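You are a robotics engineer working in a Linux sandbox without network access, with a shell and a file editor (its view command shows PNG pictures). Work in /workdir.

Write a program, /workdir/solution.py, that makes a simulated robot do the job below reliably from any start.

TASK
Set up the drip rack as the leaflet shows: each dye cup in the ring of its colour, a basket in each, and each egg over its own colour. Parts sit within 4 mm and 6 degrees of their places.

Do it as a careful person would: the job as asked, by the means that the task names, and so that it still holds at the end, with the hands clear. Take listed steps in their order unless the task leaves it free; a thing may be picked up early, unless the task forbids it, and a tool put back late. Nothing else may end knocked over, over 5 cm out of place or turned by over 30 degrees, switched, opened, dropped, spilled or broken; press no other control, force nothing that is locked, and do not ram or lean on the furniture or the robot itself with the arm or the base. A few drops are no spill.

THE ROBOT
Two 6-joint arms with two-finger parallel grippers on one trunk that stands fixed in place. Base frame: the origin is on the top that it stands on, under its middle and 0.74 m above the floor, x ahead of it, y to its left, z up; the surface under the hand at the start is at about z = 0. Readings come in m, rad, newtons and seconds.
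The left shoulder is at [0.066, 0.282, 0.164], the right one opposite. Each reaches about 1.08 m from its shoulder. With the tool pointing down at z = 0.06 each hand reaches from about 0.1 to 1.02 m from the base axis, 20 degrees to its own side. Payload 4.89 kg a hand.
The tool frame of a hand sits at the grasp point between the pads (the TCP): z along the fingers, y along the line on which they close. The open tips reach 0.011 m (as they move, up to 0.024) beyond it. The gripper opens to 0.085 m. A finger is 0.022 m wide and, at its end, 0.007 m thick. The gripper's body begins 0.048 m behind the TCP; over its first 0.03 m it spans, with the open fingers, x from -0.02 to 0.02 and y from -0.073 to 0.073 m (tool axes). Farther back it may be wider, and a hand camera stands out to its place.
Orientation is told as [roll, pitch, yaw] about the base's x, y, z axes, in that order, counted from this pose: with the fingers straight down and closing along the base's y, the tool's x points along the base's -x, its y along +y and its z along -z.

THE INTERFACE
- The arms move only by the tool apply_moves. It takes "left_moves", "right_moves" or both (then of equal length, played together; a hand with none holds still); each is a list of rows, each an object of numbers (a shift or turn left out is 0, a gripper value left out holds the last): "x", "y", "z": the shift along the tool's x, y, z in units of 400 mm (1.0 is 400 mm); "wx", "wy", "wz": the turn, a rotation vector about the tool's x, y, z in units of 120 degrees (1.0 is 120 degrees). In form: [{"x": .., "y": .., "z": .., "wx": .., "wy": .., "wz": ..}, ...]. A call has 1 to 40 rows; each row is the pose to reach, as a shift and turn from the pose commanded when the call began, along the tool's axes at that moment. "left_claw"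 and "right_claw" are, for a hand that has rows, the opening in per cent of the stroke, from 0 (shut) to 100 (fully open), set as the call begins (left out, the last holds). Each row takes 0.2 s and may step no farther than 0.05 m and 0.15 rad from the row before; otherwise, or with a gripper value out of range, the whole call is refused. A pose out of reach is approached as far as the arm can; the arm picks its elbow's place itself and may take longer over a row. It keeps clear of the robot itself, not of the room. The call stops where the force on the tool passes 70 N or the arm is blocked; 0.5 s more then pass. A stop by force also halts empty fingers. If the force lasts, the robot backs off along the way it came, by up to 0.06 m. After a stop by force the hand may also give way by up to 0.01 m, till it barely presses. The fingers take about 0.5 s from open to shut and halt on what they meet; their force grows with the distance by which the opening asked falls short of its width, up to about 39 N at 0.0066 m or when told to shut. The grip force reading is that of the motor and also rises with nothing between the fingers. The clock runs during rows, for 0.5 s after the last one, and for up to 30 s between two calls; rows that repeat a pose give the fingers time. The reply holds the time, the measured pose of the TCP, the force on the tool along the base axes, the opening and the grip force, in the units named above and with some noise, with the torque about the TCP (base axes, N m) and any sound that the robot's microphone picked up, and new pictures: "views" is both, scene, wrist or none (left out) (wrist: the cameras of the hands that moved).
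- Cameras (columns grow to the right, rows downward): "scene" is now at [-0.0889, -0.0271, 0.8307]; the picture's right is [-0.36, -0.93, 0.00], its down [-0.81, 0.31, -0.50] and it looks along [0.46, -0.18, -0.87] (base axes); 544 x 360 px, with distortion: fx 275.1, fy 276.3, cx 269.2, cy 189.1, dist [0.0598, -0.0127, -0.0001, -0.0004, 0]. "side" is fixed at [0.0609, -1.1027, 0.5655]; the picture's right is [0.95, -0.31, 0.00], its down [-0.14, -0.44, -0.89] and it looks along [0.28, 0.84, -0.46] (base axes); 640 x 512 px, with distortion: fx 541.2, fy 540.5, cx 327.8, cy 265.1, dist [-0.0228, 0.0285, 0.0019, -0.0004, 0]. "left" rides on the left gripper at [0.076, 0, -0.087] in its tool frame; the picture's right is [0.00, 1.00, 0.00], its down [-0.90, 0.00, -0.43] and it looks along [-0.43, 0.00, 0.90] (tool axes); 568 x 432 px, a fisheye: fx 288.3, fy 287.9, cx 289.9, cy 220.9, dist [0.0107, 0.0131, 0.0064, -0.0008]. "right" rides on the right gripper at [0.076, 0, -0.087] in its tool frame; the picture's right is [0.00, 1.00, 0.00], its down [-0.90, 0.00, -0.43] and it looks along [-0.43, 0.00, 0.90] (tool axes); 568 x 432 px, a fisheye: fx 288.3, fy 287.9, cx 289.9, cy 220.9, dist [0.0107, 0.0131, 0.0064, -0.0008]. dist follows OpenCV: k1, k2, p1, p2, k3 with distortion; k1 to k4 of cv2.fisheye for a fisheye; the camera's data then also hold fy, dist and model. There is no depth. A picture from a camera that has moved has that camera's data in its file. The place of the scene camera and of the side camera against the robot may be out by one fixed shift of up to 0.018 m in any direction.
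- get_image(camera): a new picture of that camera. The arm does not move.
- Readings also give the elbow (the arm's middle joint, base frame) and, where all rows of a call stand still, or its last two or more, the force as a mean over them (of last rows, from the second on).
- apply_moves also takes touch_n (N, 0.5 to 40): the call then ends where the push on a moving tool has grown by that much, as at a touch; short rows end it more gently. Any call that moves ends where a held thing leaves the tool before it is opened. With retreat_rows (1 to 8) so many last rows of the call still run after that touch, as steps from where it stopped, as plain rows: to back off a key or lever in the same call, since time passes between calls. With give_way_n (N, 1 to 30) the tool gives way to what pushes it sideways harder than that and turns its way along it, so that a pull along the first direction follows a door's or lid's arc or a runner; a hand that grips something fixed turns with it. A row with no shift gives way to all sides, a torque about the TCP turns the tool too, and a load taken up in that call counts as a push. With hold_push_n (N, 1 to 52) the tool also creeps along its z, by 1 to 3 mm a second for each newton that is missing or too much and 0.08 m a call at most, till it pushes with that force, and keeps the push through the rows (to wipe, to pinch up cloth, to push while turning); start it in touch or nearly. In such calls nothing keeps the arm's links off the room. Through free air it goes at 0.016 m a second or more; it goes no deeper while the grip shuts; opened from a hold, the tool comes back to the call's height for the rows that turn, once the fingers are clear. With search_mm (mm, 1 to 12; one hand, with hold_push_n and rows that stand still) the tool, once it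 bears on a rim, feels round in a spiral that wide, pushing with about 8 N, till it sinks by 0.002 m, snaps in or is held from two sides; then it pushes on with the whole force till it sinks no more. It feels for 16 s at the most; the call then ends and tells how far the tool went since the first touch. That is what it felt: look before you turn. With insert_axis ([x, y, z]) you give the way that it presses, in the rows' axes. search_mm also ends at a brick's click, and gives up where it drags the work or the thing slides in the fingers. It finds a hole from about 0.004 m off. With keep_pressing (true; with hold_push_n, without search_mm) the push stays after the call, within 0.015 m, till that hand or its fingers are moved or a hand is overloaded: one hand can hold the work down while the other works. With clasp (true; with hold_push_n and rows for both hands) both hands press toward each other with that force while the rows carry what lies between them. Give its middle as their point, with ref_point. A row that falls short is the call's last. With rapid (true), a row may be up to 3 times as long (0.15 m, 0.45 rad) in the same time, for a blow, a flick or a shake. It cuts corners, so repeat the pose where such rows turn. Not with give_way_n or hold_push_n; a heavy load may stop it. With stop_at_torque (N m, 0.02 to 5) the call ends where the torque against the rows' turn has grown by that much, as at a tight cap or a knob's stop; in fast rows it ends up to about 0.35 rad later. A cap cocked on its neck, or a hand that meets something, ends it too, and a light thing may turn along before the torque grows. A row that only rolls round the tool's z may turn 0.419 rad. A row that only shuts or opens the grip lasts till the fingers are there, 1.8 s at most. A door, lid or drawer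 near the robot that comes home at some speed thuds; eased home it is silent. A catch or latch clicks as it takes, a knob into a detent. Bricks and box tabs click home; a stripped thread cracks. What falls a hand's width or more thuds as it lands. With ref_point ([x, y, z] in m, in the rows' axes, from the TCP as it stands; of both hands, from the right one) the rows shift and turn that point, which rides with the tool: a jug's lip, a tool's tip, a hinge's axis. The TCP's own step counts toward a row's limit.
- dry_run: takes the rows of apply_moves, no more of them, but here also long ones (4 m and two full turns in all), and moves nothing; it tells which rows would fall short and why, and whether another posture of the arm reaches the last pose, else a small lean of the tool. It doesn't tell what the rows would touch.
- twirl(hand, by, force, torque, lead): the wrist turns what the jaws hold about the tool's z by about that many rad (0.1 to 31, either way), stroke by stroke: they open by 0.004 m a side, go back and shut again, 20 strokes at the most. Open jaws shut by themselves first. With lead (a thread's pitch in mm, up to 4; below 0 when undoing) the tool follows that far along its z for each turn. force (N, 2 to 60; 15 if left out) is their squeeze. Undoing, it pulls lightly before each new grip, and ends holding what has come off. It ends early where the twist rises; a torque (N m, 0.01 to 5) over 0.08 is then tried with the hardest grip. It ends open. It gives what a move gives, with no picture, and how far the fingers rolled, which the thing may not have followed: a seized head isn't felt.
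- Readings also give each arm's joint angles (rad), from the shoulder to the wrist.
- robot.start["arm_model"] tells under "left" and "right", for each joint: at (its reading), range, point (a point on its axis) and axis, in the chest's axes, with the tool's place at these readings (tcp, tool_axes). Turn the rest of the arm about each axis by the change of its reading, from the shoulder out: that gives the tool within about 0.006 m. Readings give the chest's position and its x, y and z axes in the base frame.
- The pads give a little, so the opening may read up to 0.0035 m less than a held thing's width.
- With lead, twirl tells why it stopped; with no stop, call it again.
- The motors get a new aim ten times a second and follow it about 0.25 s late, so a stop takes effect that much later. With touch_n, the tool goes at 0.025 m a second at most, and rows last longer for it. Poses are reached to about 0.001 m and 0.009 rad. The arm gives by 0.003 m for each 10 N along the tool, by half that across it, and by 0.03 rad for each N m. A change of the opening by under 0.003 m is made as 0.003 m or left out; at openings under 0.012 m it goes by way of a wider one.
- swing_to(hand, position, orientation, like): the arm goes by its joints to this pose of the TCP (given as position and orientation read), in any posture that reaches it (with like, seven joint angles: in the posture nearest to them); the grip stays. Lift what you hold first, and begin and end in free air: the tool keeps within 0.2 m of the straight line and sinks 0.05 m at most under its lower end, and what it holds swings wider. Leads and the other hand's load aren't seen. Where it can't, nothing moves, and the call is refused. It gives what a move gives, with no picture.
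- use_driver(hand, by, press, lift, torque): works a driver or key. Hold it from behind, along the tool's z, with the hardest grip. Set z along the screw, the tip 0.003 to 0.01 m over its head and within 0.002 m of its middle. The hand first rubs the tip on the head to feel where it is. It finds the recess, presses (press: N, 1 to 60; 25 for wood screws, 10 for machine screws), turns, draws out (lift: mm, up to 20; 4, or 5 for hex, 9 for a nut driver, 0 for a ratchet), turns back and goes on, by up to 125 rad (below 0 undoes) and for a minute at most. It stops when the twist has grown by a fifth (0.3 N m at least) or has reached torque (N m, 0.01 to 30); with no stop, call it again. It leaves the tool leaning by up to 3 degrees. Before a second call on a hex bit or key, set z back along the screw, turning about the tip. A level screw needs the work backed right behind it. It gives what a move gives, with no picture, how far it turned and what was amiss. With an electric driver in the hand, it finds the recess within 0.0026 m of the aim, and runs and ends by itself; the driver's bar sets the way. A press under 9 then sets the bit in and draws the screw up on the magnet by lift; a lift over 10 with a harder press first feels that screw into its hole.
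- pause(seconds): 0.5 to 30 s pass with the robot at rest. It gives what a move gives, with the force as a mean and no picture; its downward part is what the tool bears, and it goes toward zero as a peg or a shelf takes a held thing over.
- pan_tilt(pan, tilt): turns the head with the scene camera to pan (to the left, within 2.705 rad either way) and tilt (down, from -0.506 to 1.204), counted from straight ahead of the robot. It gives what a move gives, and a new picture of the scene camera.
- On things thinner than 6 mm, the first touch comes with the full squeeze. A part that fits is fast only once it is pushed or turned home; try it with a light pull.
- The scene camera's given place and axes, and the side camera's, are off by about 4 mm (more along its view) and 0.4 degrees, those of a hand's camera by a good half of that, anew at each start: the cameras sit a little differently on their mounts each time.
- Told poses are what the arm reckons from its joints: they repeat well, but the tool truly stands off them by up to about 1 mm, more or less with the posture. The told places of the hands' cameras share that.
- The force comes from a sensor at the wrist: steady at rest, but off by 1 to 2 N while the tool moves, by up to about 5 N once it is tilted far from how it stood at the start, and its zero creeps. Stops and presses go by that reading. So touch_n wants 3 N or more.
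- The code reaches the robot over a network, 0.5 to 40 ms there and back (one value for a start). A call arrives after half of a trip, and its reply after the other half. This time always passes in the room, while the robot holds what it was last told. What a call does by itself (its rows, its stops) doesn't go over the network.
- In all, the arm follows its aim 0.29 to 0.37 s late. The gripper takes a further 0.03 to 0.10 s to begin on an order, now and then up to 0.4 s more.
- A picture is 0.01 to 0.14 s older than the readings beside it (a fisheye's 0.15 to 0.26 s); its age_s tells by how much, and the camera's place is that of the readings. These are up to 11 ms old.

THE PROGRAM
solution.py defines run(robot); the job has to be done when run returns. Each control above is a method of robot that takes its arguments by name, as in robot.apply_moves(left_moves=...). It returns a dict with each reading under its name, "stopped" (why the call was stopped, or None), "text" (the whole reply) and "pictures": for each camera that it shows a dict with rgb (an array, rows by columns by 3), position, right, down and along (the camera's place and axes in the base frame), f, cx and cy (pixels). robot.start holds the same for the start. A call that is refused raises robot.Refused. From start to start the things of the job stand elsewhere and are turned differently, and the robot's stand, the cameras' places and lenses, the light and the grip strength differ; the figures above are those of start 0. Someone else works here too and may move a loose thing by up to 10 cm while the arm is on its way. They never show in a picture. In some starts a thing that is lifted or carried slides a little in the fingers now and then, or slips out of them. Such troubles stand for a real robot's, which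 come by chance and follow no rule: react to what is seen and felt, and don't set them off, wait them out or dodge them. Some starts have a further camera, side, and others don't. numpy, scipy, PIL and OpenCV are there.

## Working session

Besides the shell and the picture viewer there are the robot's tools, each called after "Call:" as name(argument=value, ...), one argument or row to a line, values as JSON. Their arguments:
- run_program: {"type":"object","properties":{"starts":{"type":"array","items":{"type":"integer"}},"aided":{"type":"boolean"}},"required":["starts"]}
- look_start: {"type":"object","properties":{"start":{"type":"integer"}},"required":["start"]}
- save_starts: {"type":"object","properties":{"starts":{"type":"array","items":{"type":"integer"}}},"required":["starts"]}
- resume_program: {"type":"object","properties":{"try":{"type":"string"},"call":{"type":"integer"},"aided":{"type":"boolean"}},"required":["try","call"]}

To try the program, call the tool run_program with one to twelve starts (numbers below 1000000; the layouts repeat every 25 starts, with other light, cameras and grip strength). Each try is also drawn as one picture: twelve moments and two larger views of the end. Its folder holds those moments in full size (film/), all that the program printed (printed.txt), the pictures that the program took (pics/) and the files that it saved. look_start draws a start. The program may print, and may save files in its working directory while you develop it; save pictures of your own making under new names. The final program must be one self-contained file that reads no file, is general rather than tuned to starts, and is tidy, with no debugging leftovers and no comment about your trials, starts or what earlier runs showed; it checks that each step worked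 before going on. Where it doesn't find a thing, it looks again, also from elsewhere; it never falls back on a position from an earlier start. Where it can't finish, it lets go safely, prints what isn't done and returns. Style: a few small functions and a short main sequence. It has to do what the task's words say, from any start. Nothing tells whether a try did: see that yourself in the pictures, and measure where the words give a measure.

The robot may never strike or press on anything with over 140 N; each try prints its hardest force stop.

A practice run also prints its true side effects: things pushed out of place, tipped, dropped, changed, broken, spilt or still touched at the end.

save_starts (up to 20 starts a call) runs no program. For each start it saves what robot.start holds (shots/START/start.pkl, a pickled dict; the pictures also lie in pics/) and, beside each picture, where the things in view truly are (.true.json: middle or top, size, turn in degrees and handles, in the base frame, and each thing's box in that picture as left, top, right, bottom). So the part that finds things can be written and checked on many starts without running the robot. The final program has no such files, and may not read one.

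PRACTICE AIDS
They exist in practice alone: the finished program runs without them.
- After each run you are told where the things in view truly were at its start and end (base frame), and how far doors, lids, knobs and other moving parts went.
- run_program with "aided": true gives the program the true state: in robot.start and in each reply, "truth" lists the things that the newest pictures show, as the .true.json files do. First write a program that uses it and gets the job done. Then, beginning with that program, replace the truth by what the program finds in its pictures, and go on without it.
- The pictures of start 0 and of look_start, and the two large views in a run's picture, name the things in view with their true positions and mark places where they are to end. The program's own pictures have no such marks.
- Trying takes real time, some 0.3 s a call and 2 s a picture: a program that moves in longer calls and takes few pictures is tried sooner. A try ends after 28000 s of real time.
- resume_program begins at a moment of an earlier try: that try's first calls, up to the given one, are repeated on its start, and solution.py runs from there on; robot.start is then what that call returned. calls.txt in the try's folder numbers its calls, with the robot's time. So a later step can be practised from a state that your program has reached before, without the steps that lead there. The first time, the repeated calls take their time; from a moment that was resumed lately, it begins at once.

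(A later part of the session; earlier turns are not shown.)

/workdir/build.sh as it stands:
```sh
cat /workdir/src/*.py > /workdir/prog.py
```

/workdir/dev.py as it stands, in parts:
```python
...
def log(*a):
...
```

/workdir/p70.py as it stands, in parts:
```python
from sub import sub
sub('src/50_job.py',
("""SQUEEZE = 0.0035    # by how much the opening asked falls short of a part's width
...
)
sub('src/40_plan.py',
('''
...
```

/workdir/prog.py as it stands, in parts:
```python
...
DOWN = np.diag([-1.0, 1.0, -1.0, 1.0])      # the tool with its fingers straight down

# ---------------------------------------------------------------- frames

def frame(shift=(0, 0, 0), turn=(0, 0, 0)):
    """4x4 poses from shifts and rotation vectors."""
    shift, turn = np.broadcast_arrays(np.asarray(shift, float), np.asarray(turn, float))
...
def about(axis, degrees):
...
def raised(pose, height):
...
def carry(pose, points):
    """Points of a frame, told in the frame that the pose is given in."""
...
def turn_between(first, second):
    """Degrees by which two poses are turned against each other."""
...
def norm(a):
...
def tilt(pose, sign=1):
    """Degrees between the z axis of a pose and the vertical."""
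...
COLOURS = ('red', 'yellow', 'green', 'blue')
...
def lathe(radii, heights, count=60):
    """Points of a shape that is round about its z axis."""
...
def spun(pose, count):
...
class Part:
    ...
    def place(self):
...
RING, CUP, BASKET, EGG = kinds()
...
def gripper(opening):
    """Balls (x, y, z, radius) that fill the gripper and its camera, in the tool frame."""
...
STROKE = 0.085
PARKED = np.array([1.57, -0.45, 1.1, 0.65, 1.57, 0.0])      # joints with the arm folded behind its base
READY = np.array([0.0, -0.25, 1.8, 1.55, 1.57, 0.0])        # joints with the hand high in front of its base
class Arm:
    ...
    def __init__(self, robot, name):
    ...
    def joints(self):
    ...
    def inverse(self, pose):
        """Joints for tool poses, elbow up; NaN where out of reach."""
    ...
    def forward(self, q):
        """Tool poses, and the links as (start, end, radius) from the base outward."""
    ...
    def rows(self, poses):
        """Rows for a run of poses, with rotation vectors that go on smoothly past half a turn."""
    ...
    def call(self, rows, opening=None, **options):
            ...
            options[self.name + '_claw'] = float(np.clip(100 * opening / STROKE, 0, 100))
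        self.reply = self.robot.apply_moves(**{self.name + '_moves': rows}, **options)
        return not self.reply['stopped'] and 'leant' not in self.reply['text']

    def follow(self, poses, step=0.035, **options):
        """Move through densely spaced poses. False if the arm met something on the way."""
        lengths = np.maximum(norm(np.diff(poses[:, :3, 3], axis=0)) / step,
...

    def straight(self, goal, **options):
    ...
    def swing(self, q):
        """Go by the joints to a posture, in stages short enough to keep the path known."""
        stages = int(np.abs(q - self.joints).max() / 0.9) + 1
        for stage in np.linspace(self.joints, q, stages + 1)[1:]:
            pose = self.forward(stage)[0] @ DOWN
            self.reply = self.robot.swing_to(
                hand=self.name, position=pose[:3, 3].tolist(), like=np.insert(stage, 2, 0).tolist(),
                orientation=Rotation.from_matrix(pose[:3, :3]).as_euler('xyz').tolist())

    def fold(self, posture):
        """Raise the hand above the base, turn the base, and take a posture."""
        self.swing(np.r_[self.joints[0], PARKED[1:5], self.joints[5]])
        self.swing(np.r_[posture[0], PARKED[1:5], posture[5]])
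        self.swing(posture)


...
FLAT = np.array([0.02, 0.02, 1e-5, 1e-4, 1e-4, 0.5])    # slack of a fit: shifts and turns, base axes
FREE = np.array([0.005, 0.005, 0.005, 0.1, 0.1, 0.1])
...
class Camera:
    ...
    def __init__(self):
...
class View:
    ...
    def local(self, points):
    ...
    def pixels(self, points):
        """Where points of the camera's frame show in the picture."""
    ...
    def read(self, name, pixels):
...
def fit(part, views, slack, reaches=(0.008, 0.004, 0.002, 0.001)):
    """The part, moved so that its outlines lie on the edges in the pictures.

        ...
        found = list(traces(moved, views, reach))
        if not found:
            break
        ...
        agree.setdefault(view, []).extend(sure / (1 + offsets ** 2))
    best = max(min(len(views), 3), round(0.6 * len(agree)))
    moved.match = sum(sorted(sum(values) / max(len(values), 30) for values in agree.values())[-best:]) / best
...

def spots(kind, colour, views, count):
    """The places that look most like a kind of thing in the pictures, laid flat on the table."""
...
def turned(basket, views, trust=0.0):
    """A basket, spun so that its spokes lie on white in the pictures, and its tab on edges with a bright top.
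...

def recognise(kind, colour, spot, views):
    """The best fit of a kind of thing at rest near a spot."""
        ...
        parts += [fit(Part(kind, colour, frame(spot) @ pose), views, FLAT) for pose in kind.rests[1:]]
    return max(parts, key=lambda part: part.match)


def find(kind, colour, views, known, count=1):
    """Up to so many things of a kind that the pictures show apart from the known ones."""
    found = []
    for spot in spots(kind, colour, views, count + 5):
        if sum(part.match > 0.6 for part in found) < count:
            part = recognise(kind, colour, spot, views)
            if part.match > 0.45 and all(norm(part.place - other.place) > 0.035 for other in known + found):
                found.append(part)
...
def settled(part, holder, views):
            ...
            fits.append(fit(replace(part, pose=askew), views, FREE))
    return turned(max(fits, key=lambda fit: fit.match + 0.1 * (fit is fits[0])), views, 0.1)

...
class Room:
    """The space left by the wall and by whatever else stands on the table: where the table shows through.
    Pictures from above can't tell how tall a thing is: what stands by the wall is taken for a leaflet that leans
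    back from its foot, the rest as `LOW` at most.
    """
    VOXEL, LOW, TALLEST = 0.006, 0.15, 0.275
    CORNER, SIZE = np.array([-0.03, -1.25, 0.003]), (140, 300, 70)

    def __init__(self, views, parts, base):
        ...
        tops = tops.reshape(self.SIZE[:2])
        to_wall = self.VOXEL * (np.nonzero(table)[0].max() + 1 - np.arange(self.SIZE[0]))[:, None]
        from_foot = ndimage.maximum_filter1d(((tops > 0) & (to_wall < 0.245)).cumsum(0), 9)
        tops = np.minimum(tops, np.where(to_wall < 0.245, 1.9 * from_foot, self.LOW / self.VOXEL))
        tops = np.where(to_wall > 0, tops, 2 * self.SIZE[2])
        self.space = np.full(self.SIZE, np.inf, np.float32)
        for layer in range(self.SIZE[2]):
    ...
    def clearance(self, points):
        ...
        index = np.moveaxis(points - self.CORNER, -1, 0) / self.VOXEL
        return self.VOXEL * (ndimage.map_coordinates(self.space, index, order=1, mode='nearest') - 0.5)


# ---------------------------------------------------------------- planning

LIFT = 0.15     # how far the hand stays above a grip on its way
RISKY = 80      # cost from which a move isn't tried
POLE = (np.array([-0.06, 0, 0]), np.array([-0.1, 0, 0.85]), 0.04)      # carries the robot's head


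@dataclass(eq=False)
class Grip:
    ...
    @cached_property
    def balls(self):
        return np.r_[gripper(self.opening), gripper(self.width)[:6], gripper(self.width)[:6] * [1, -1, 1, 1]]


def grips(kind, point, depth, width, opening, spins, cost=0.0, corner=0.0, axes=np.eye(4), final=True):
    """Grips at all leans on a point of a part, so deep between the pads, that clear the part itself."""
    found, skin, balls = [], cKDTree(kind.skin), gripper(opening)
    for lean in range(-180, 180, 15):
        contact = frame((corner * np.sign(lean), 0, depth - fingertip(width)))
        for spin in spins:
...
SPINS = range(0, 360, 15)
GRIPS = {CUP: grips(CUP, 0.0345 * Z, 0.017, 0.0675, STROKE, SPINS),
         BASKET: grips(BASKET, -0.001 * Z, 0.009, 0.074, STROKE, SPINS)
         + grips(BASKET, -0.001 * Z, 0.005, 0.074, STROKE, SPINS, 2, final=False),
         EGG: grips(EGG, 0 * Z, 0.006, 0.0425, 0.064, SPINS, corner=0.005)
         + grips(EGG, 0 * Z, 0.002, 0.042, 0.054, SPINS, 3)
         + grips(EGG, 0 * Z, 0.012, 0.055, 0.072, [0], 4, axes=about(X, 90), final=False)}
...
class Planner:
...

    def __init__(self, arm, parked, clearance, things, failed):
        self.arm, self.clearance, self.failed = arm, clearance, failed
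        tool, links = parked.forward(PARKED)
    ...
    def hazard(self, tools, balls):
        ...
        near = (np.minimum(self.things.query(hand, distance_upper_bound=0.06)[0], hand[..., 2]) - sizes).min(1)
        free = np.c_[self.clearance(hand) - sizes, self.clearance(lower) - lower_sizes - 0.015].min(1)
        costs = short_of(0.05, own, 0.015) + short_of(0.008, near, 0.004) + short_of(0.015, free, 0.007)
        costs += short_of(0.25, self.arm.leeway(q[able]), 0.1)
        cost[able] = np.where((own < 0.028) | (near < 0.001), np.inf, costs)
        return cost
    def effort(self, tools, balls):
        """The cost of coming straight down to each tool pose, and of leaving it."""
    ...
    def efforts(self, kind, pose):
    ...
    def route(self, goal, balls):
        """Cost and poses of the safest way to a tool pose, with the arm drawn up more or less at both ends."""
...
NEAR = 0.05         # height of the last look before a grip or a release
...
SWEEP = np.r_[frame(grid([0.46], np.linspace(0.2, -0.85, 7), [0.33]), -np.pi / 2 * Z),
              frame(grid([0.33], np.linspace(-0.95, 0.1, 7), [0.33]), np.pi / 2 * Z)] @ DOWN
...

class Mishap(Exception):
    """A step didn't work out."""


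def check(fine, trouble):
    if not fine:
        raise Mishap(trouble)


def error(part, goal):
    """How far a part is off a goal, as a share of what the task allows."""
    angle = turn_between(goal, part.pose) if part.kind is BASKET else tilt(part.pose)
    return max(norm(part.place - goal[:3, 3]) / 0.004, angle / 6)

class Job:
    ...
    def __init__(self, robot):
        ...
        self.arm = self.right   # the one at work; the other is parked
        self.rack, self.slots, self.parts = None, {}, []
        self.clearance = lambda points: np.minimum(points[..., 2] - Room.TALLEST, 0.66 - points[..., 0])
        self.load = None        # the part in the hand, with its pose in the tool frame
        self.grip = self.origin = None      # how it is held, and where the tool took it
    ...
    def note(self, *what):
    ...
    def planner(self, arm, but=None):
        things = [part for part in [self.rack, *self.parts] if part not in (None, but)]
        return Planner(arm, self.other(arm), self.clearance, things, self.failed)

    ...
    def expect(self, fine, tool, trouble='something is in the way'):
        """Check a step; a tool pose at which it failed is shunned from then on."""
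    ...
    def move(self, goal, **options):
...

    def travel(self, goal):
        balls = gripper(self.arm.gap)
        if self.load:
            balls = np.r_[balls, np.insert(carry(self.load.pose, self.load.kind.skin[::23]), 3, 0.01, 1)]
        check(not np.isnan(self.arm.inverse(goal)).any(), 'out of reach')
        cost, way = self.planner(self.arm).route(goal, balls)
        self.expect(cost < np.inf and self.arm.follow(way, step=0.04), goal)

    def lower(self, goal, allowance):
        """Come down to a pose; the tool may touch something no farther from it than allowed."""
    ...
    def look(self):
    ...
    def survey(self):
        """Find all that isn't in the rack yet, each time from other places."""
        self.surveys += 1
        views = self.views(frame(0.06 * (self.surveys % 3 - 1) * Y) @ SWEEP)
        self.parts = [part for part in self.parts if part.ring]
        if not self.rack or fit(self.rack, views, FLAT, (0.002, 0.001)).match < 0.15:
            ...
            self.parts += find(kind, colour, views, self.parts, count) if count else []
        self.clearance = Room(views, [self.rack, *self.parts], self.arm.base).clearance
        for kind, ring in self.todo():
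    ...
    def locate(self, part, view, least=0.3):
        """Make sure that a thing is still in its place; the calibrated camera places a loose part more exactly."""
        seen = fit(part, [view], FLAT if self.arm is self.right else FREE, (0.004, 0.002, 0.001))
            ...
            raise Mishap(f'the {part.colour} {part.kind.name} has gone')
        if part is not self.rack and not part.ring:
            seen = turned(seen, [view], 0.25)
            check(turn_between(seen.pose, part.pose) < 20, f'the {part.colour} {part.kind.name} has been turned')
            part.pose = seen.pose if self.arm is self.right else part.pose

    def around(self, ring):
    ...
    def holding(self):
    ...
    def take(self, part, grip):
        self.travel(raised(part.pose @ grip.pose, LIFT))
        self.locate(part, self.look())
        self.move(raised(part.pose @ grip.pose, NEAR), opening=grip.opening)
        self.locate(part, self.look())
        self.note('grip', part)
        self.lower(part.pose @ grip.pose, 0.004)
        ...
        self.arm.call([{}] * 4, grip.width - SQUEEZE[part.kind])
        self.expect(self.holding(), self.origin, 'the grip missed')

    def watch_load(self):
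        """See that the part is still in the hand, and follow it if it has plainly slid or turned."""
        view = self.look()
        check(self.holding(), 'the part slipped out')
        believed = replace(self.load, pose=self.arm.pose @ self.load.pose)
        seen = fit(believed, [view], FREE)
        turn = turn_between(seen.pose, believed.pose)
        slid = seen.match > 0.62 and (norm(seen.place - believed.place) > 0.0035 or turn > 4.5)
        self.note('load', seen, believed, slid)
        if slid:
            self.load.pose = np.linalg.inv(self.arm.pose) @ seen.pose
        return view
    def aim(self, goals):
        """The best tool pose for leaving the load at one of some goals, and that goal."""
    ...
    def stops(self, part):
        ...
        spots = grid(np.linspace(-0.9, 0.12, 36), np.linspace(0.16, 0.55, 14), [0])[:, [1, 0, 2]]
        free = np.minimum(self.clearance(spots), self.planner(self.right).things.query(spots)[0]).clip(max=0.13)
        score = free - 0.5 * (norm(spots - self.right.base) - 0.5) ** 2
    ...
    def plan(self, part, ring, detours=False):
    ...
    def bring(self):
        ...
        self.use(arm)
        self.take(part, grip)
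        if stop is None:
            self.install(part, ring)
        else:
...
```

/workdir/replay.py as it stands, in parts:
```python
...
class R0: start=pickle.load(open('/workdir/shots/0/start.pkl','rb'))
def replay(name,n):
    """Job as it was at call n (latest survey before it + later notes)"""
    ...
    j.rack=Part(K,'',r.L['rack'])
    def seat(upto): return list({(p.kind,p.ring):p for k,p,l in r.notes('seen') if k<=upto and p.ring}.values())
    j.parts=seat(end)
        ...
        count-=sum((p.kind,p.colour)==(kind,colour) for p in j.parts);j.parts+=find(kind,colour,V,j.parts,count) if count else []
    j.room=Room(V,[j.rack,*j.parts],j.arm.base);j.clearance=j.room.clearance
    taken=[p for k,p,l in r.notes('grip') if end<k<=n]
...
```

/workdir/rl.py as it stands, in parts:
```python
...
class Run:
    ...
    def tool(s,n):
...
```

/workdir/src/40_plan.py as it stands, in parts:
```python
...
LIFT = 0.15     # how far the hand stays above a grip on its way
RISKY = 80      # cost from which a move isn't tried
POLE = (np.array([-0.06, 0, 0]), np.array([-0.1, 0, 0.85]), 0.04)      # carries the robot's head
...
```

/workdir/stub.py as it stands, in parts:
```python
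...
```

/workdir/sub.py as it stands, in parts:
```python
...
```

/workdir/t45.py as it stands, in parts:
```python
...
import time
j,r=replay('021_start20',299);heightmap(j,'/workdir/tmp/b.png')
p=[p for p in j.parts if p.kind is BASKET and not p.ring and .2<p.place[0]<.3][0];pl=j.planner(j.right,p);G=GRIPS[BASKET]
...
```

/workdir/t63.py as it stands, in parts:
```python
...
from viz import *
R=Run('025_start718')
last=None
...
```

View /workdir/tmp/a.png

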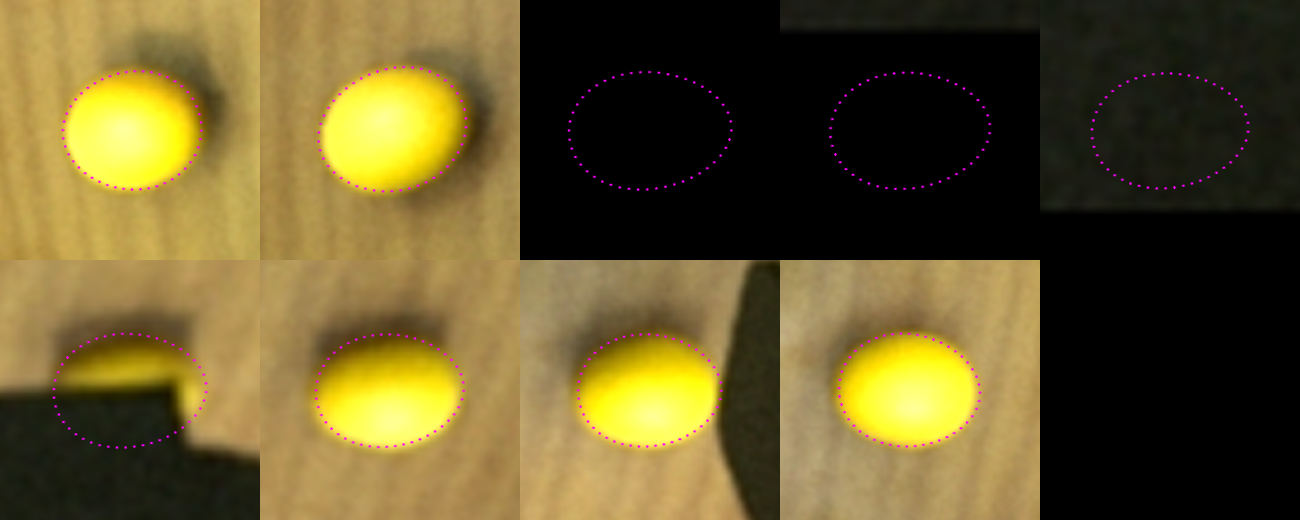

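```bash
cd /workdir && grep -h " plan " runs/02[1235]_*/log.txt | grep -oE "cost [0-9.]+" | awk '{print int($2)}' | sort -n | uniq -c | tr '\n' ';'; echo; grep -hE " plan .*cost ([2-9][0-9]|1[5-9])\.|MOVED leaflet" runs/02[12]_*/log.txt | cut -c1-150; cat exp4.py; cat > t66.py <<'E'
from rl import *
import re
R=Run('023_start704');L=open(R.dir+'/log.txt').read();ends=[int(m) for m in re.findall(r'^#(\d+) survey',L,re.M)]
for end in ends[1:6]:
    ns=[k for k in R.P if k<=end and abs(R.tool(k)[2,3]-.33)<.005][-14:];V=[R.view(k) for k in ns];R.cache={}
    s=''
    for spot in spots(CUP,'blue',V,6):
        W=[v for v in V if v.read('blue',v.pixels(v.local(spot[None]+CUP.mark[0]*Z)))[0]>.5]
        p=recognise(CUP,'blue',spot,W) if W else None
        s+=' | %s n%d m%.2f'%((p.place if p else spot)[:2].round(2),len(W),p.match if p else 0)
    print(end,s)
E
python t66.py
```

```text
     72 0;     53 1;     30 2;      5 3;     51 4;     33 5;      9 6;     14 7;     15 8;      2 9;      5 10;      3 11;      3 12;      1 13;      2 14;      2 16;      1 17;      2 18;      1 20;      1 21;      1 22;      1 23;      2 25;      1 26;      1 29;      1 30;      1 31;      2 40;      1 47;      1 52;      1 53;      1 54;      1 56;      1 61;      1 62;      1 66;      1 67;      1 70;      1 71;      2 73;
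#120 t602 plan blue cup at [0.547 0.007 0.031] -> blue STAGE [0.4  0.   0.03] right cost 40.9 grip (0.017, -120, 0) lean 35
   #125 t622 MOVED leaflet [0.597, -0.247, 0.133] [0.61, -0.251, 0.133] 0
#157 t672 plan blue cup at [0.561 0.009 0.031] -> blue STAGE [ 0.52 -0.55  0.03] right cost 23.9 grip (0.017, -105, 0) lean 20
   #167 t722 MOVED leaflet [0.611, -0.253, 0.133] [0.605, -0.259, 0.133] 0
#261 t932 plan white basket at [ 0.123 -0.623  0.014] -> yellow STAGE [ 0.49 -0.61  0.04] right cost 54.6 grip (0.005, 135, 15) lean 23
#299 t1027 plan white basket at [ 0.123 -0.623  0.014] -> yellow STAGE [ 0.49 -0.61  0.04] right cost 52.0 grip (0.005, 135, 15) lean 23
#337 t1126 plan white basket at [ 0.123 -0.623  0.014] -> yellow STAGE [ 0.49 -0.61  0.04] right cost 56.2 grip (0.005, 135, 15) lean 23
#140 t1266 plan blue cup at [0.552 0.006 0.031] -> blue STAGE [ 0.52 -0.55  0.03] right cost 22.8 grip (0.017, -90, 0) lean 5
#178 t1334 plan blue cup at [0.552 0.006 0.03 ] -> blue STAGE [0.37 0.   0.03] right cost 29.2 grip (0.017, -105, 0) lean 20
   #192 t1383 MOVED leaflet [0.611, -0.256, 0.133] [0.608, -0.262, 0.133] 0
#217 t1422 plan blue cup at [0.561 0.004 0.03 ] -> blue STAGE [ 0.52 -0.55  0.03] right cost 25.4 grip (0.017, -90, 0) lean 16
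#345 t1723 plan white basket at [ 0.266 -0.536  0.014] -> red STAGE [ 0.52 -0.55  0.01] right cost 20.0 grip (0.009, 165, 0) lean 8
#392 t1833 plan white basket at [ 0.647 -0.539  0.014] -> red STAGE [0.43 0.   0.01] right cost 40.3 grip (0.005, -165, 195) lean 9
   #395 t1870 MOVED leaflet [0.608, -0.262, 0.133] [0.636, -0.27, 0.136] 2
   #397 t1872 MOVED leaflet [0.636, -0.27, 0.136] [0.633, -0.257, 0.133] 0
#517 t2139 plan white basket at [ 0.52  -0.55   0.014] -> red STAGE [ 0.28 -0.55  0.04] right cost 16.4 grip (0.005, -105, 180) lean 52
#595 t2329 plan white basket at [ 0.123 -0.623  0.014] -> green STAGE [ 0.55 -0.58  0.04] right cost 26.8 grip (0.005, 135, 15) lean 23
"""practice only: recovery of dropped cups and baskets; stops at the first hopeless plan"""
from dev import *
import dev
class Stop(Exception): pass
class J(DevJob):
    def note(s,what,*a):
        super().note(what,*a)
        if what=='mishap' and 'no room for a grip' in str(a[0]) or what=='plan' and a[0].kind is EGG: raise Stop
def main(robot):
    dev.DevJob=J;dev.main(robot)
125  | [ 0.2  -0.36] n8 m0.17 | [ 0.65 -0.03] n3 m0.23 | [0.49 0.52] n2 m0.30 | [0.39 0.51] n2 m0.33 | [-0.12 -0.37] n3 m0.09 | [ 0.41 -0.44] n0 m0.00
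253  | [ 0.18 -0.39] n8 m0.14 | [ 0.65 -0.06] n2 m0.46 | [0.47 0.52] n1 m0.28 | [-0.12 -0.27] n3 m0.12 | [-0.11 -0.4 ] n2 m0.19 | [ 0.43 -0.44] n0 m0.00
294  | [ 0.19 -0.39] n7 m0.14 | [ 0.65 -0.06] n2 m0.58 | [0.49 0.51] n1 m0.29 | [ 0.68 -0.05] n2 m0.24 | [-0.13 -0.31] n4 m0.14 | [ 0.43 -0.44] n0 m0.00
335  | [ 0.21 -0.38] n8 m0.14 | [ 0.65 -0.03] n3 m0.23 | [0.49 0.52] n2 m0.28 | [0.39 0.51] n2 m0.33 | [-0.13 -0.36] n3 m0.10 | [0.28 0.22] n5 m0.14
376  | [ 0.17 -0.39] n7 m0.18 | [ 0.66 -0.06] n3 m0.23 | [0.47 0.52] n1 m0.27 | [-0.11 -0.4 ] n2 m0.19 | [ 0.43 -0.44] n0 m0.00 | [-0.12 -0.27] n4 m0.16
```

```bash
cd /workdir && cat > p71.py <<'E'
from sub import sub
sub('src/20_arm.py',
("PARKED = np.array([1.57, -0.45, 1.1, 0.65, 1.57, 0.0])      # joints with the arm folded behind its base",
 "PARKED = np.array([1.57, -0.2, 0.55, 0.35, 1.57, 0.0])      # joints with the arm upright over its base"),
('''        self.reply = self.robot.apply_moves(**{self.name + '_moves': rows}, **options)
        return not self.reply['stopped'] and 'leant' not in self.reply['text']
''','''        return self.heed(self.robot.apply_moves(**{self.name + '_moves': rows}, **options))

    def heed(self, reply):
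        """Keep the readings of a move. False if the arm met something."""
        self.reply = reply
        return not reply['stopped'] and 'leant' not in reply['text']
'''),
('''        """Move through densely spaced poses. False if the arm met something on the way."""''','''        """Move through densely spaced poses."""'''),
('''        """Go by the joints to a posture, in stages short enough to keep the path known."""
        stages = int(np.abs(q - self.joints).max() / 0.9) + 1
        for stage in np.linspace(self.joints, q, stages + 1)[1:]:
            pose = self.forward(stage)[0] @ DOWN
            self.reply = self.robot.swing_to(
                hand=self.name, position=pose[:3, 3].tolist(), like=np.insert(stage, 2, 0).tolist(),
                orientation=Rotation.from_matrix(pose[:3, :3]).as_euler('xyz').tolist())
''','''        """Go by the joints to a posture nearby."""
        pose = self.forward(q)[0] @ DOWN
        return self.heed(self.robot.swing_to(
            hand=self.name, position=pose[:3, 3].tolist(), like=np.insert(q, 2, 0).tolist(),
            orientation=Rotation.from_matrix(pose[:3, :3]).as_euler('xyz').tolist()))
'''),
('''        """Raise the hand above the base, turn the base, and take a posture."""
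        self.swing(np.r_[self.joints[0], PARKED[1:5], self.joints[5]])
        self.swing(np.r_[posture[0], PARKED[1:5], posture[5]])
        self.swing(posture)
''','''        """Raise the arm, turn its base, and take a posture, in stages short enough to keep the path known."""
        for q in np.r_[self.joints[0], PARKED[1:5], self.joints[5]], np.r_[posture[0], PARKED[1:5], posture[5]], posture:
            stages = np.linspace(self.joints, q, int(abs(q - self.joints).max() / 0.9) + 2)
            for last, stage in zip(stages, stages[1:]):
                if not self.swing(stage):
                    self.swing(last)
                    raise Mishap('something is in the way of the arm')
'''))
sub('src/10_head.py',
('''

# ---------------------------------------------------------------- frames
''','''

class Mishap(Exception):
    """A step didn't work out."""


def check(fine, trouble):
    if not fine:
        raise Mishap(trouble)


# ---------------------------------------------------------------- frames
'''))
sub('src/30_vision.py',
('''def recognise(kind, colour, spot, views):''','''def flipped(egg, views, slack):
    """An egg, turned end over end if that plainly fits the pictures better."""
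    if egg.kind is not EGG:
        return egg
    other = fit(replace(egg, pose=egg.pose @ about(X, 180)), views, slack)
    return other if other.match > egg.match + 0.07 else egg


def recognise(kind, colour, spot, views):'''),
('''    return max(parts, key=lambda part: part.match)


def find(''','''    return max(parts, key=lambda part: part.match)


def glimpse(kind, colour, spot, views):
    """The same from only those pictures that show the colour at the spot, for a thing that is hidden in most."""
    views = [view for view in views if view.read(colour, view.pixels(view.local(spot[None] + kind.mark[0] * Z))) > 0.5]
    return recognise(kind, colour, spot, views if len(views) > 1 else [])


def find('''),
('''            if part.match > 0.45 and all(''','''            if part.match < 0.45 and colour in COLOURS:
                part = glimpse(kind, colour, spot, views)
            if part.match > 0.45 and all('''),
("    best = max(min(len(views), 3), round(0.6 * len(agree)))","    best = max(np.clip(len(views), 1, 3), round(0.6 * len(agree)))"),
("    return turned(max(fits, key=lambda fit: fit.match + 0.1 * (fit is fits[0])), views, 0.1)",
 "    return turned(flipped(max(fits, key=lambda fit: fit.match + 0.1 * (fit is fits[0])), views, FREE), views, 0.1)"),
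("(140, 300, 70)","(140, 308, 70)"),
('''    back from its foot, the rest as `LOW` at most.
''','''    back from its foot, the rest as `LOW` at most. The map's left edge, just past the left arm, counts as a wall too.
'''),
('''        to_wall = self.VOXEL * (np.nonzero(table)[0].max() + 1 - np.arange(self.SIZE[0]))[:, None]
''','''        self.wall = self.CORNER[0] + self.VOXEL * (np.nonzero(table)[0].max() + 1)
        to_wall = self.wall - cells[::self.SIZE[1], :1] - 1e-9
'''),
('''        tops = np.where(to_wall > 0, tops, 2 * self.SIZE[2])
''','''        tops[to_wall[:, 0] < 0] = tops[:, -1] = 2 * self.SIZE[2]
'''),
('''        return self.VOXEL * (ndimage.map_coordinates(self.space, index, order=1, mode='nearest') - 0.5)
''','''        return self.VOXEL * (ndimage.map_coordinates(self.space, index, order=1, mode='nearest') - 0.5)


class UnseenRoom:
    """Before the survey, only the space near the robot and high over the table counts as free."""
    wall = np.inf

    @staticmethod
    def clearance(points):
        return np.minimum(points[..., 2] - Room.TALLEST, 0.66 - points[..., 0])
'''))
sub('src/40_plan.py',
('''GRIPS = {CUP: grips(CUP, 0.0345 * Z, 0.017, 0.0675, STROKE, SPINS),
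''','''GRIPS = {CUP: grips(CUP, 0.0345 * Z, 0.017, 0.0675, STROKE, SPINS)
         + grips(CUP, -0.024 * Z, 0.006, 0.0575, 0.074, SPINS, 2, final=False)
         + grips(CUP, 0 * Z, -0.012, 0.075, STROKE, [0], 4, axes=about(X, 90), final=False)
         + grips(CUP, 0 * Z, -0.012, 0.075, STROKE, [0], 4, axes=about(X, -90), final=False),
'''),
('''    def __init__(self, arm, parked, clearance, things, failed):
        self.arm, self.clearance, self.failed = arm, clearance, failed''','''    def __init__(self, arm, parked, room, things, failed):
        self.arm, self.room, self.failed = arm, room, failed'''),
('''        free = np.c_[self.clearance(hand) - sizes, self.clearance(lower) - lower_sizes - 0.015].min(1)
''','''        free = np.c_[self.room.clearance(hand) - sizes, self.room.clearance(lower) - lower_sizes - 0.015].min(1)
        farthest = np.c_[hand[..., 0] + sizes, lower[..., 0] + lower_sizes + 0.01].max(1)
'''),
("np.where((own < 0.028) | (near < 0.001), np.inf, costs)","np.where((own < 0.028) | (near < 0.001) | (farthest > self.room.wall), np.inf, costs)"))
sub('src/50_job.py',
('''class Mishap(Exception):
    """A step didn't work out."""


def check(fine, trouble):
    if not fine:
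        raise Mishap(trouble)


''',''),
('''        self.rack, self.slots, self.parts = None, {}, []
        self.clearance = lambda points: np.minimum(points[..., 2] - Room.TALLEST, 0.66 - points[..., 0])
''','''        self.room, self.rack, self.slots, self.parts = UnseenRoom(), None, {}, []
'''),
("self.other(arm), self.clearance, things","self.other(arm), self.room, things"),
("self.clearance = Room(views, [self.rack, *self.parts], self.arm.base).clearance","self.room = Room(views, [self.rack, *self.parts], self.arm.base)"),
("np.minimum(self.clearance(spots),","np.minimum(self.room.clearance(spots),"),
('''        self.surveys += 1
        views = self.views(frame(0.06 * (self.surveys % 3 - 1) * Y) @ SWEEP)
''','''        views = self.views(frame(0.07 * np.sin(2.4 * self.surveys) * Y) @ SWEEP)
        self.surveys += 1
'''),
('''    def travel(self, goal):
        balls = gripper(self.arm.gap)
        if self.load:
            balls = np.r_[balls, np.insert(carry(self.load.pose, self.load.kind.skin[::23]), 3, 0.01, 1)]
        check(not np.isnan(self.arm.inverse(goal)).any(), 'out of reach')
        cost, way = self.planner(self.arm).route(goal, balls)
''','''    def balls(self):
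        """Balls that fill the hand and its load."""
        load = carry(self.load.pose, self.load.kind.skin[::23]) if self.load else np.zeros((0, 3))
        return np.r_[gripper(self.arm.gap), np.insert(load, 3, 0.01, 1)]

    def travel(self, goal):
        check(not np.isnan(self.arm.inverse(goal)).any(), 'out of reach')
        cost, way = self.planner(self.arm).route(goal, self.balls())
'''),
('''        """Make sure that a thing is still in its place; the calibrated camera places a loose part more exactly."""''',
 '''        """Make sure that a thing is still in its place; the calibrated camera tells how a loose part lies there."""'''),
('''        if part is not self.rack and not part.ring:
            seen = turned(seen, [view], 0.25)
            check(turn_between(seen.pose, part.pose) < 20, f'the {part.colour} {part.kind.name} has been turned')
            part.pose = seen.pose if self.arm is self.right else part.pose
''','''        if part is not self.rack and not part.ring and self.arm is self.right:
            part.pose = turned(flipped(seen, [view], FLAT), [view], 0.25).pose
'''),
('''        self.travel(raised(part.pose @ grip.pose, LIFT))
        self.locate(part, self.look())
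        self.move(raised(part.pose @ grip.pose, NEAR), opening=grip.opening)
        self.locate(part, self.look())
''','''        """Grip a part. False if, seen from close by, it lies otherwise than the grip was chosen for."""
        planned = part.pose
        self.travel(raised(planned @ grip.pose, LIFT))
        self.locate(part, self.look())
        if turn_between(planned, part.pose) > 20:
            return False
        self.move(raised(part.pose @ grip.pose, NEAR), opening=grip.opening)
        self.locate(part, self.look())
        check(turn_between(planned, part.pose) < 25, 'the part has been turned')
'''),
('''        self.expect(self.holding(), self.origin, 'the grip missed')
''','''        self.expect(self.holding(), self.origin, 'the grip missed')
        if part.kind is CUP and tilt(part.pose) > 45:
            self.draw_out()
        return True

    def draw_out(self):
        """Move the load sideways, just off the table, if there is more room over it there."""
        shifts = np.r_[[0 * Z], lathe(0.05, 0, 12)]
        tools = frame(shifts + 0.012 * Z) @ self.arm.pose
        costs = self.planner(self.arm).effort(tools, self.balls()) + norm(shifts) / 0.02
        self.note('draw', shifts[np.argmin(costs)].round(2), costs[0].round(1), costs.min().round(1))
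        self.move(tools[np.argmin(costs)], step=0.01)
'''),
('''        self.take(part, grip)
        if stop is None:
''','''        if not self.take(part, grip):
            return
        if stop is None:
'''))
sub('replay.py',(";j.clearance=j.room.clearance",""))
E
python p71.py && sh build.sh && python -c "
import prog,collections
print(collections.Counter((g.group[0]) for g in prog.GRIPS[prog.CUP]))
print(sorted({g.group[:2] for g in prog.GRIPS[prog.CUP]}))" && cat > t67.py <<'E'
from replay import *
import sys,time
for name,n in [('025_start718',225),('025_start718',283),('025_start718',339),('023_start704',253),('023_start704',294),('021_start20',120),('025_start702',127)]:
    j,r=replay(name,n);ps=[p for p in j.parts if p.kind is CUP and not p.ring and p.colour=='blue']
    print(name,n,'wall %.3f'%j.room.wall,end=' ')
    if not ps: print('not found');continue
    p=ps[0];t0=time.time();cost,g,arm,stop=j.plan(p,'blue',True)
    tool=p.pose@g.pose
    print(p.place.round(3),p.pose[:3,2].round(2),'m%.2f cost %.1f'%(p.match,cost),g.group,arm.name,'z',tool[:3,2].round(2),'x',tool[:3,0].round(2),None if stop is None else stop[:3,3].round(2),'%.0fs'%(time.time()-t0))
    for a in (j.right,j.left):
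        c=j.planner(a,p).efforts(CUP,p.pose);d=np.array([g.group[0] for g in GRIPS[CUP]]);print('    ',a.name,{k:round(c[d==k].min(),1) for k in set(d.tolist())})
E
python t67.py
```

```text
Counter({0.006: 456, 0.017: 408, -0.012: 48})
[(-0.012, -180), (-0.012, -165), (-0.012, -150), (-0.012, -135), (-0.012, -120), (-0.012, -105), (-0.012, -90), (-0.012, -75), (-0.012, -60), (-0.012, -45), (-0.012, -30), (-0.012, -15), (-0.012, 0), (-0.012, 15), (-0.012, 30), (-0.012, 45), (-0.012, 60), (-0.012, 75), (-0.012, 90), (-0.012, 105), (-0.012, 120), (-0.012, 135), (-0.012, 150), (-0.012, 165), (0.006, -180), (0.006, -165), (0.006, -150), (0.006, -135), (0.006, -120), (0.006, -105), (0.006, -90), (0.006, -75), (0.006, -60), (0.006, -45), (0.006, 45), (0.006, 60), (0.006, 75), (0.006, 90), (0.006, 105), (0.006, 120), (0.006, 135), (0.006, 150), (0.006, 165), (0.017, -120), (0.017, -105), (0.017, -90), (0.017, -75), (0.017, -60), (0.017, -45), (0.017, -30), (0.017, -15), (0.017, 0), (0.017, 15), (0.017, 30), (0.017, 45), (0.017, 60), (0.017, 75), (0.017, 90), (0.017, 105), (0.017, 120)]
025_start718 225 wall 0.720 [ 0.626 -0.239  0.031] [-0.03 -1.    0.09] m0.69 cost 11.2 (0.006, -105, 0) left z [-0.01 -0.34 -0.94] x [ 0.03  0.94 -0.34] [ 0.34 -0.2   0.03] 25s
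     right {0.017: np.float64(49.3), -0.012: np.float64(33.2), 0.006: np.float64(4.3)}
     left {0.017: np.float64(44.2), -0.012: np.float64(33.2), 0.006: np.float64(0.3)}
025_start718 283 wall 0.720 [ 0.631 -0.232  0.031] [ 0.14 -0.99  0.09] m0.71 cost 11.9 (0.006, -105, 0) left z [ 0.05 -0.34 -0.94] x [-0.13  0.93 -0.34] [ 0.25 -0.23  0.03] 23s
     right {0.017: np.float64(44.5), -0.012: np.float64(28.3), 0.006: np.float64(3.9)}
     left {0.017: np.float64(40.8), -0.012: np.float64(28.3), 0.006: np.float64(1.4)}
025_start718 339 wall 0.720 [ 0.68 -0.21  0.03] [ 0.46 -0.88  0.09] m0.71 cost 14.0 (0.006, -105, 0) right z [ 0.38 -0.18 -0.91] x [-0.38  0.86 -0.33] [ 0.28 -0.2   0.03] 14s
     right {0.017: np.float64(inf), -0.012: np.float64(42.1), 0.006: np.float64(5.2)}
     left {0.017: np.float64(inf), -0.012: np.float64(42.1), 0.006: np.float64(5.2)}
023_start704 253 wall 0.720 not found
023_start704 294 wall 0.720 not found
021_start20 120 wall 0.720 [0.547 0.007 0.031] [-0.36 -0.93  0.09] m0.56 cost 8.3 (0.006, -90, 0) right z [-0.03 -0.08 -1.  ] x [ 0.36  0.93 -0.09] [0.4  0.   0.03] 14s
     right {0.017: np.float64(33.8), -0.012: np.float64(3.3), 0.006: np.float64(0.0)}
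     left {0.017: np.float64(33.8), -0.012: np.float64(4.9), 0.006: np.float64(0.0)}
025_start702 127 wall 0.720 [0.638 0.183 0.038] [0. 0. 1.] m0.66 cost 6.3 (0.017, -15, 0) left z [ 0.18 -0.18 -0.97] x [-0.68  0.68 -0.26] [0.25 0.12 0.04] 9s
     right {0.017: np.float64(19.2), -0.012: np.float64(inf), 0.006: np.float64(36.1)}
     left {0.017: np.float64(0.1), -0.012: np.float64(inf), 0.006: np.float64(17.6)}
```

```bash
cd /workdir && python - <<'E'
from sub import sub
sub('src/40_plan.py',("(farthest > self.room.wall)","(farthest > self.room.wall - 0.005)"))
sub('replay.py',("def replay(name,n):","def replay(name,n,skip=None):"),("if k<=upto and p.ring}","if k<=upto and p.ring and p.ring!=skip}"))
sub('t67.py',("[('025_start718',225),('025_start718',283),('025_start718',339),('023_start704',253),('023_start704',294),('021_start20',120),('025_start702',127)]","[('025_start718',339),('023_start704',253),('023_start704',294),('023_start704',335)]"),("replay(name,n)","replay(name,n,'blue')"))
E
sh build.sh; python t67.py
```

```text
025_start718 339 wall 0.720 [ 0.68 -0.21  0.03] [ 0.46 -0.88  0.09] m0.71 cost 14.0 (0.006, -105, 0) right z [ 0.38 -0.18 -0.91] x [-0.38  0.86 -0.33] [ 0.28 -0.2   0.03] 14s
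     right {0.017: np.float64(inf), -0.012: np.float64(42.1), 0.006: np.float64(5.2)}
     left {0.017: np.float64(inf), -0.012: np.float64(42.1), 0.006: np.float64(5.2)}
023_start704 253 wall 0.720 [ 0.649 -0.061  0.03 ] [0.98 0.2  0.09] m0.46 cost 40.4 (-0.012, -120, 0) left z [ 0.18 -0.47 -0.86] x [-0.13  0.86 -0.5 ] [0.19 0.   0.03] 16s
     right {0.017: np.float64(85.3), -0.012: np.float64(46.8), 0.006: np.float64(68.7)}
     left {0.017: np.float64(76.4), -0.012: np.float64(27.2), 0.006: np.float64(68.7)}
023_start704 294 wall 0.720 [ 0.654 -0.06   0.031] [-0.94 -0.33  0.09] m0.58 cost 45.9 (-0.012, -45, 0) left z [ 0.18 -0.69 -0.7 ] x [ 0.29 -0.65  0.7 ] [0.19 0.   0.03] 16s
     right {0.017: np.float64(72.5), -0.012: np.float64(45.9), 0.006: np.float64(82.2)}
     left {0.017: np.float64(57.7), -0.012: np.float64(31.9), 0.006: np.float64(82.2)}
023_start704 335 wall 0.720 not found
```

```bash
cd /workdir && python - <<'E'
from sub import sub
sub('src/40_plan.py',("RISKY = 80 ","RISKY = 60 "))
E
sh build.sh
cat > exp6.py <<'E'
"""practice only: lets cups fall on their way, to exercise the recovery"""
from dev import *
import dev
class Stop(Exception): pass
class J(DevJob):
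    left_to_drop=None;lost=0
    def note(s,what,*a):
        super().note(what,*a)
        if what=='mishap' and ('not in sight' in str(a[0]) or 'no room for a grip' in str(a[0])):
            s.lost+=1
            if s.lost>2: raise Stop
        if what=='plan' and (a[0].kind is not CUP or s.arm.robot.n>720): raise Stop
    def transfer(s,goal,holder):
        if s.left_to_drop is None:
            s.left_to_drop=dict(red=1,yellow=1,green=1,blue=2);s.rng=np.random.default_rng(int(abs(s.arm.robot.start['right_position'][0])*1e5))
        if holder is None or not s.left_to_drop[s.load.colour]: return super().transfer(goal,holder)
        s.left_to_drop[s.load.colour]-=1;r=s.rng;arm=s.arm
        if r.random()<.6:
            h=r.uniform(.06,.15);arm.straight(raised(arm.pose,h),step=.02)
            arm.straight(arm.pose@about(Y,r.uniform(-15,15))@about(X,r.uniform(-8,8)));rows=[{}]*3
        else:
            arm.straight(raised(arm.pose,LIFT),step=.02)
            tool,goal=s.aim(goal@spun(np.eye(4),24));way=s.planner(arm).route(raised(tool,LIFT),s.balls())[1]
            d=np.r_[0,np.cumsum(norm(np.diff(way[:,:3,3],axis=0)))];at=r.uniform(.1,.7)*d[-1];k,m=np.searchsorted(d,[at,min(at+.06,d[-1])])
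            arm.follow(way[:k+1],step=.04);rows=arm.rows(way[np.linspace(k,min(m,len(way)-1),4).astype(int)[1:]])
        log('#%d DROP %s from %s'%(arm.robot.n,s.load.colour,(arm.pose@s.load.pose)[:3,3].round(2)))
        try: arm.call(rows,STROKE)
        except arm.robot.Refused: arm.call([{}]*3,STROKE)
        s.load=None;raise Mishap('dropped')
def main(robot):
    dev.DevJob=J;dev.main(robot)
E
sed 's/dev/exp6/g' stub.py > solution.py; cat solution.py; python -c "import exp6"
```

```text
import sys
sys.path.insert(0,'/workdir')
import exp6
def run(robot):
    exp6.main(robot)
```

```bash
cd /workdir && ls && cat solution.py && cat exp6.py && cat build.sh && cat stub.py && wc -l src/*.py
```

```text
__pycache__
base0.py
bask.py
build.sh
cam0.py
data.py
dev.py
eggs.py
ev.sh
exp1.py
exp2.py
exp3.py
exp4.py
exp5.py
exp6.py
fin.py
kin0.py
lg.sh
m1.py
m2.py
m3.py
m4.py
m5.py
m6.py
mk_cups.py
mk_tabs.py
p70.py
p71.py
pics
plotlay.py
prog.py
raw.py
replay.py
rl.py
runs
shots
solution.py
src
src_ctx6
start0
stub.py
sub.py
t1.py
t10.py
t11.py
t12.py
t13.py
t14.py
t15.py
t16.py
t17.py
t18.py
t19.py
t2.py
t20.py
t21.py
t22.py
t23.py
t24.py
t25.py
t26.py
t27.py
t28.py
t29.py
t3.py
t30.py
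t31.py
t32.py
t33.py
t34.py
t35.py
t36.py
t37.py
t4.py
t40.py
t41.py
t42.py
t43.py
t44.py
t45.py
t46.py
t47.py
t48.py
t49.py
t5.py
t50.py
t6.py
t60.py
t61.py
t62.py
t63.py
t64.py
t65.py
t66.py
t67.py
t7.py
t8.py
t9.py
tmp
truth.py
viz.py
import sys
sys.path.insert(0,'/workdir')
import exp6
def run(robot):
    exp6.main(robot)
"""practice only: lets cups fall on their way, to exercise the recovery"""
from dev import *
import dev
class Stop(Exception): pass
class J(DevJob):
    left_to_drop=None;lost=0
    def note(s,what,*a):
        super().note(what,*a)
        if what=='mishap' and ('not in sight' in str(a[0]) or 'no room for a grip' in str(a[0])):
            s.lost+=1
            if s.lost>2: raise Stop
        if what=='plan' and (a[0].kind is not CUP or s.arm.robot.n>720): raise Stop
    def transfer(s,goal,holder):
        if s.left_to_drop is None:
            s.left_to_drop=dict(red=1,yellow=1,green=1,blue=2);s.rng=np.random.default_rng(int(abs(s.arm.robot.start['right_position'][0])*1e5))
        if holder is None or not s.left_to_drop[s.load.colour]: return super().transfer(goal,holder)
        s.left_to_drop[s.load.colour]-=1;r=s.rng;arm=s.arm
        if r.random()<.6:
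            h=r.uniform(.06,.15);arm.straight(raised(arm.pose,h),step=.02)
            arm.straight(arm.pose@about(Y,r.uniform(-15,15))@about(X,r.uniform(-8,8)));rows=[{}]*3
        else:
            arm.straight(raised(arm.pose,LIFT),step=.02)
            tool,goal=s.aim(goal@spun(np.eye(4),24));way=s.planner(arm).route(raised(tool,LIFT),s.balls())[1]
            d=np.r_[0,np.cumsum(norm(np.diff(way[:,:3,3],axis=0)))];at=r.uniform(.1,.7)*d[-1];k,m=np.searchsorted(d,[at,min(at+.06,d[-1])])
            arm.follow(way[:k+1],step=.04);rows=arm.rows(way[np.linspace(k,min(m,len(way)-1),4).astype(int)[1:]])
        log('#%d DROP %s from %s'%(arm.robot.n,s.load.colour,(arm.pose@s.load.pose)[:3,3].round(2)))
        try: arm.call(rows,STROKE)
        except arm.robot.Refused: arm.call([{}]*3,STROKE)
        s.load=None;raise Mishap('dropped')
def main(robot):
    dev.DevJob=J;dev.main(robot)
cat /workdir/src/*.py > /workdir/prog.py
import sys
sys.path.insert(0,'/workdir')
import dev
def run(robot):
    dev.main(robot)
   75 src/10_head.py
  108 src/15_shapes.py
  122 src/20_arm.py
  351 src/30_vision.py
  136 src/40_plan.py
  405 src/50_job.py
 1197 total
```

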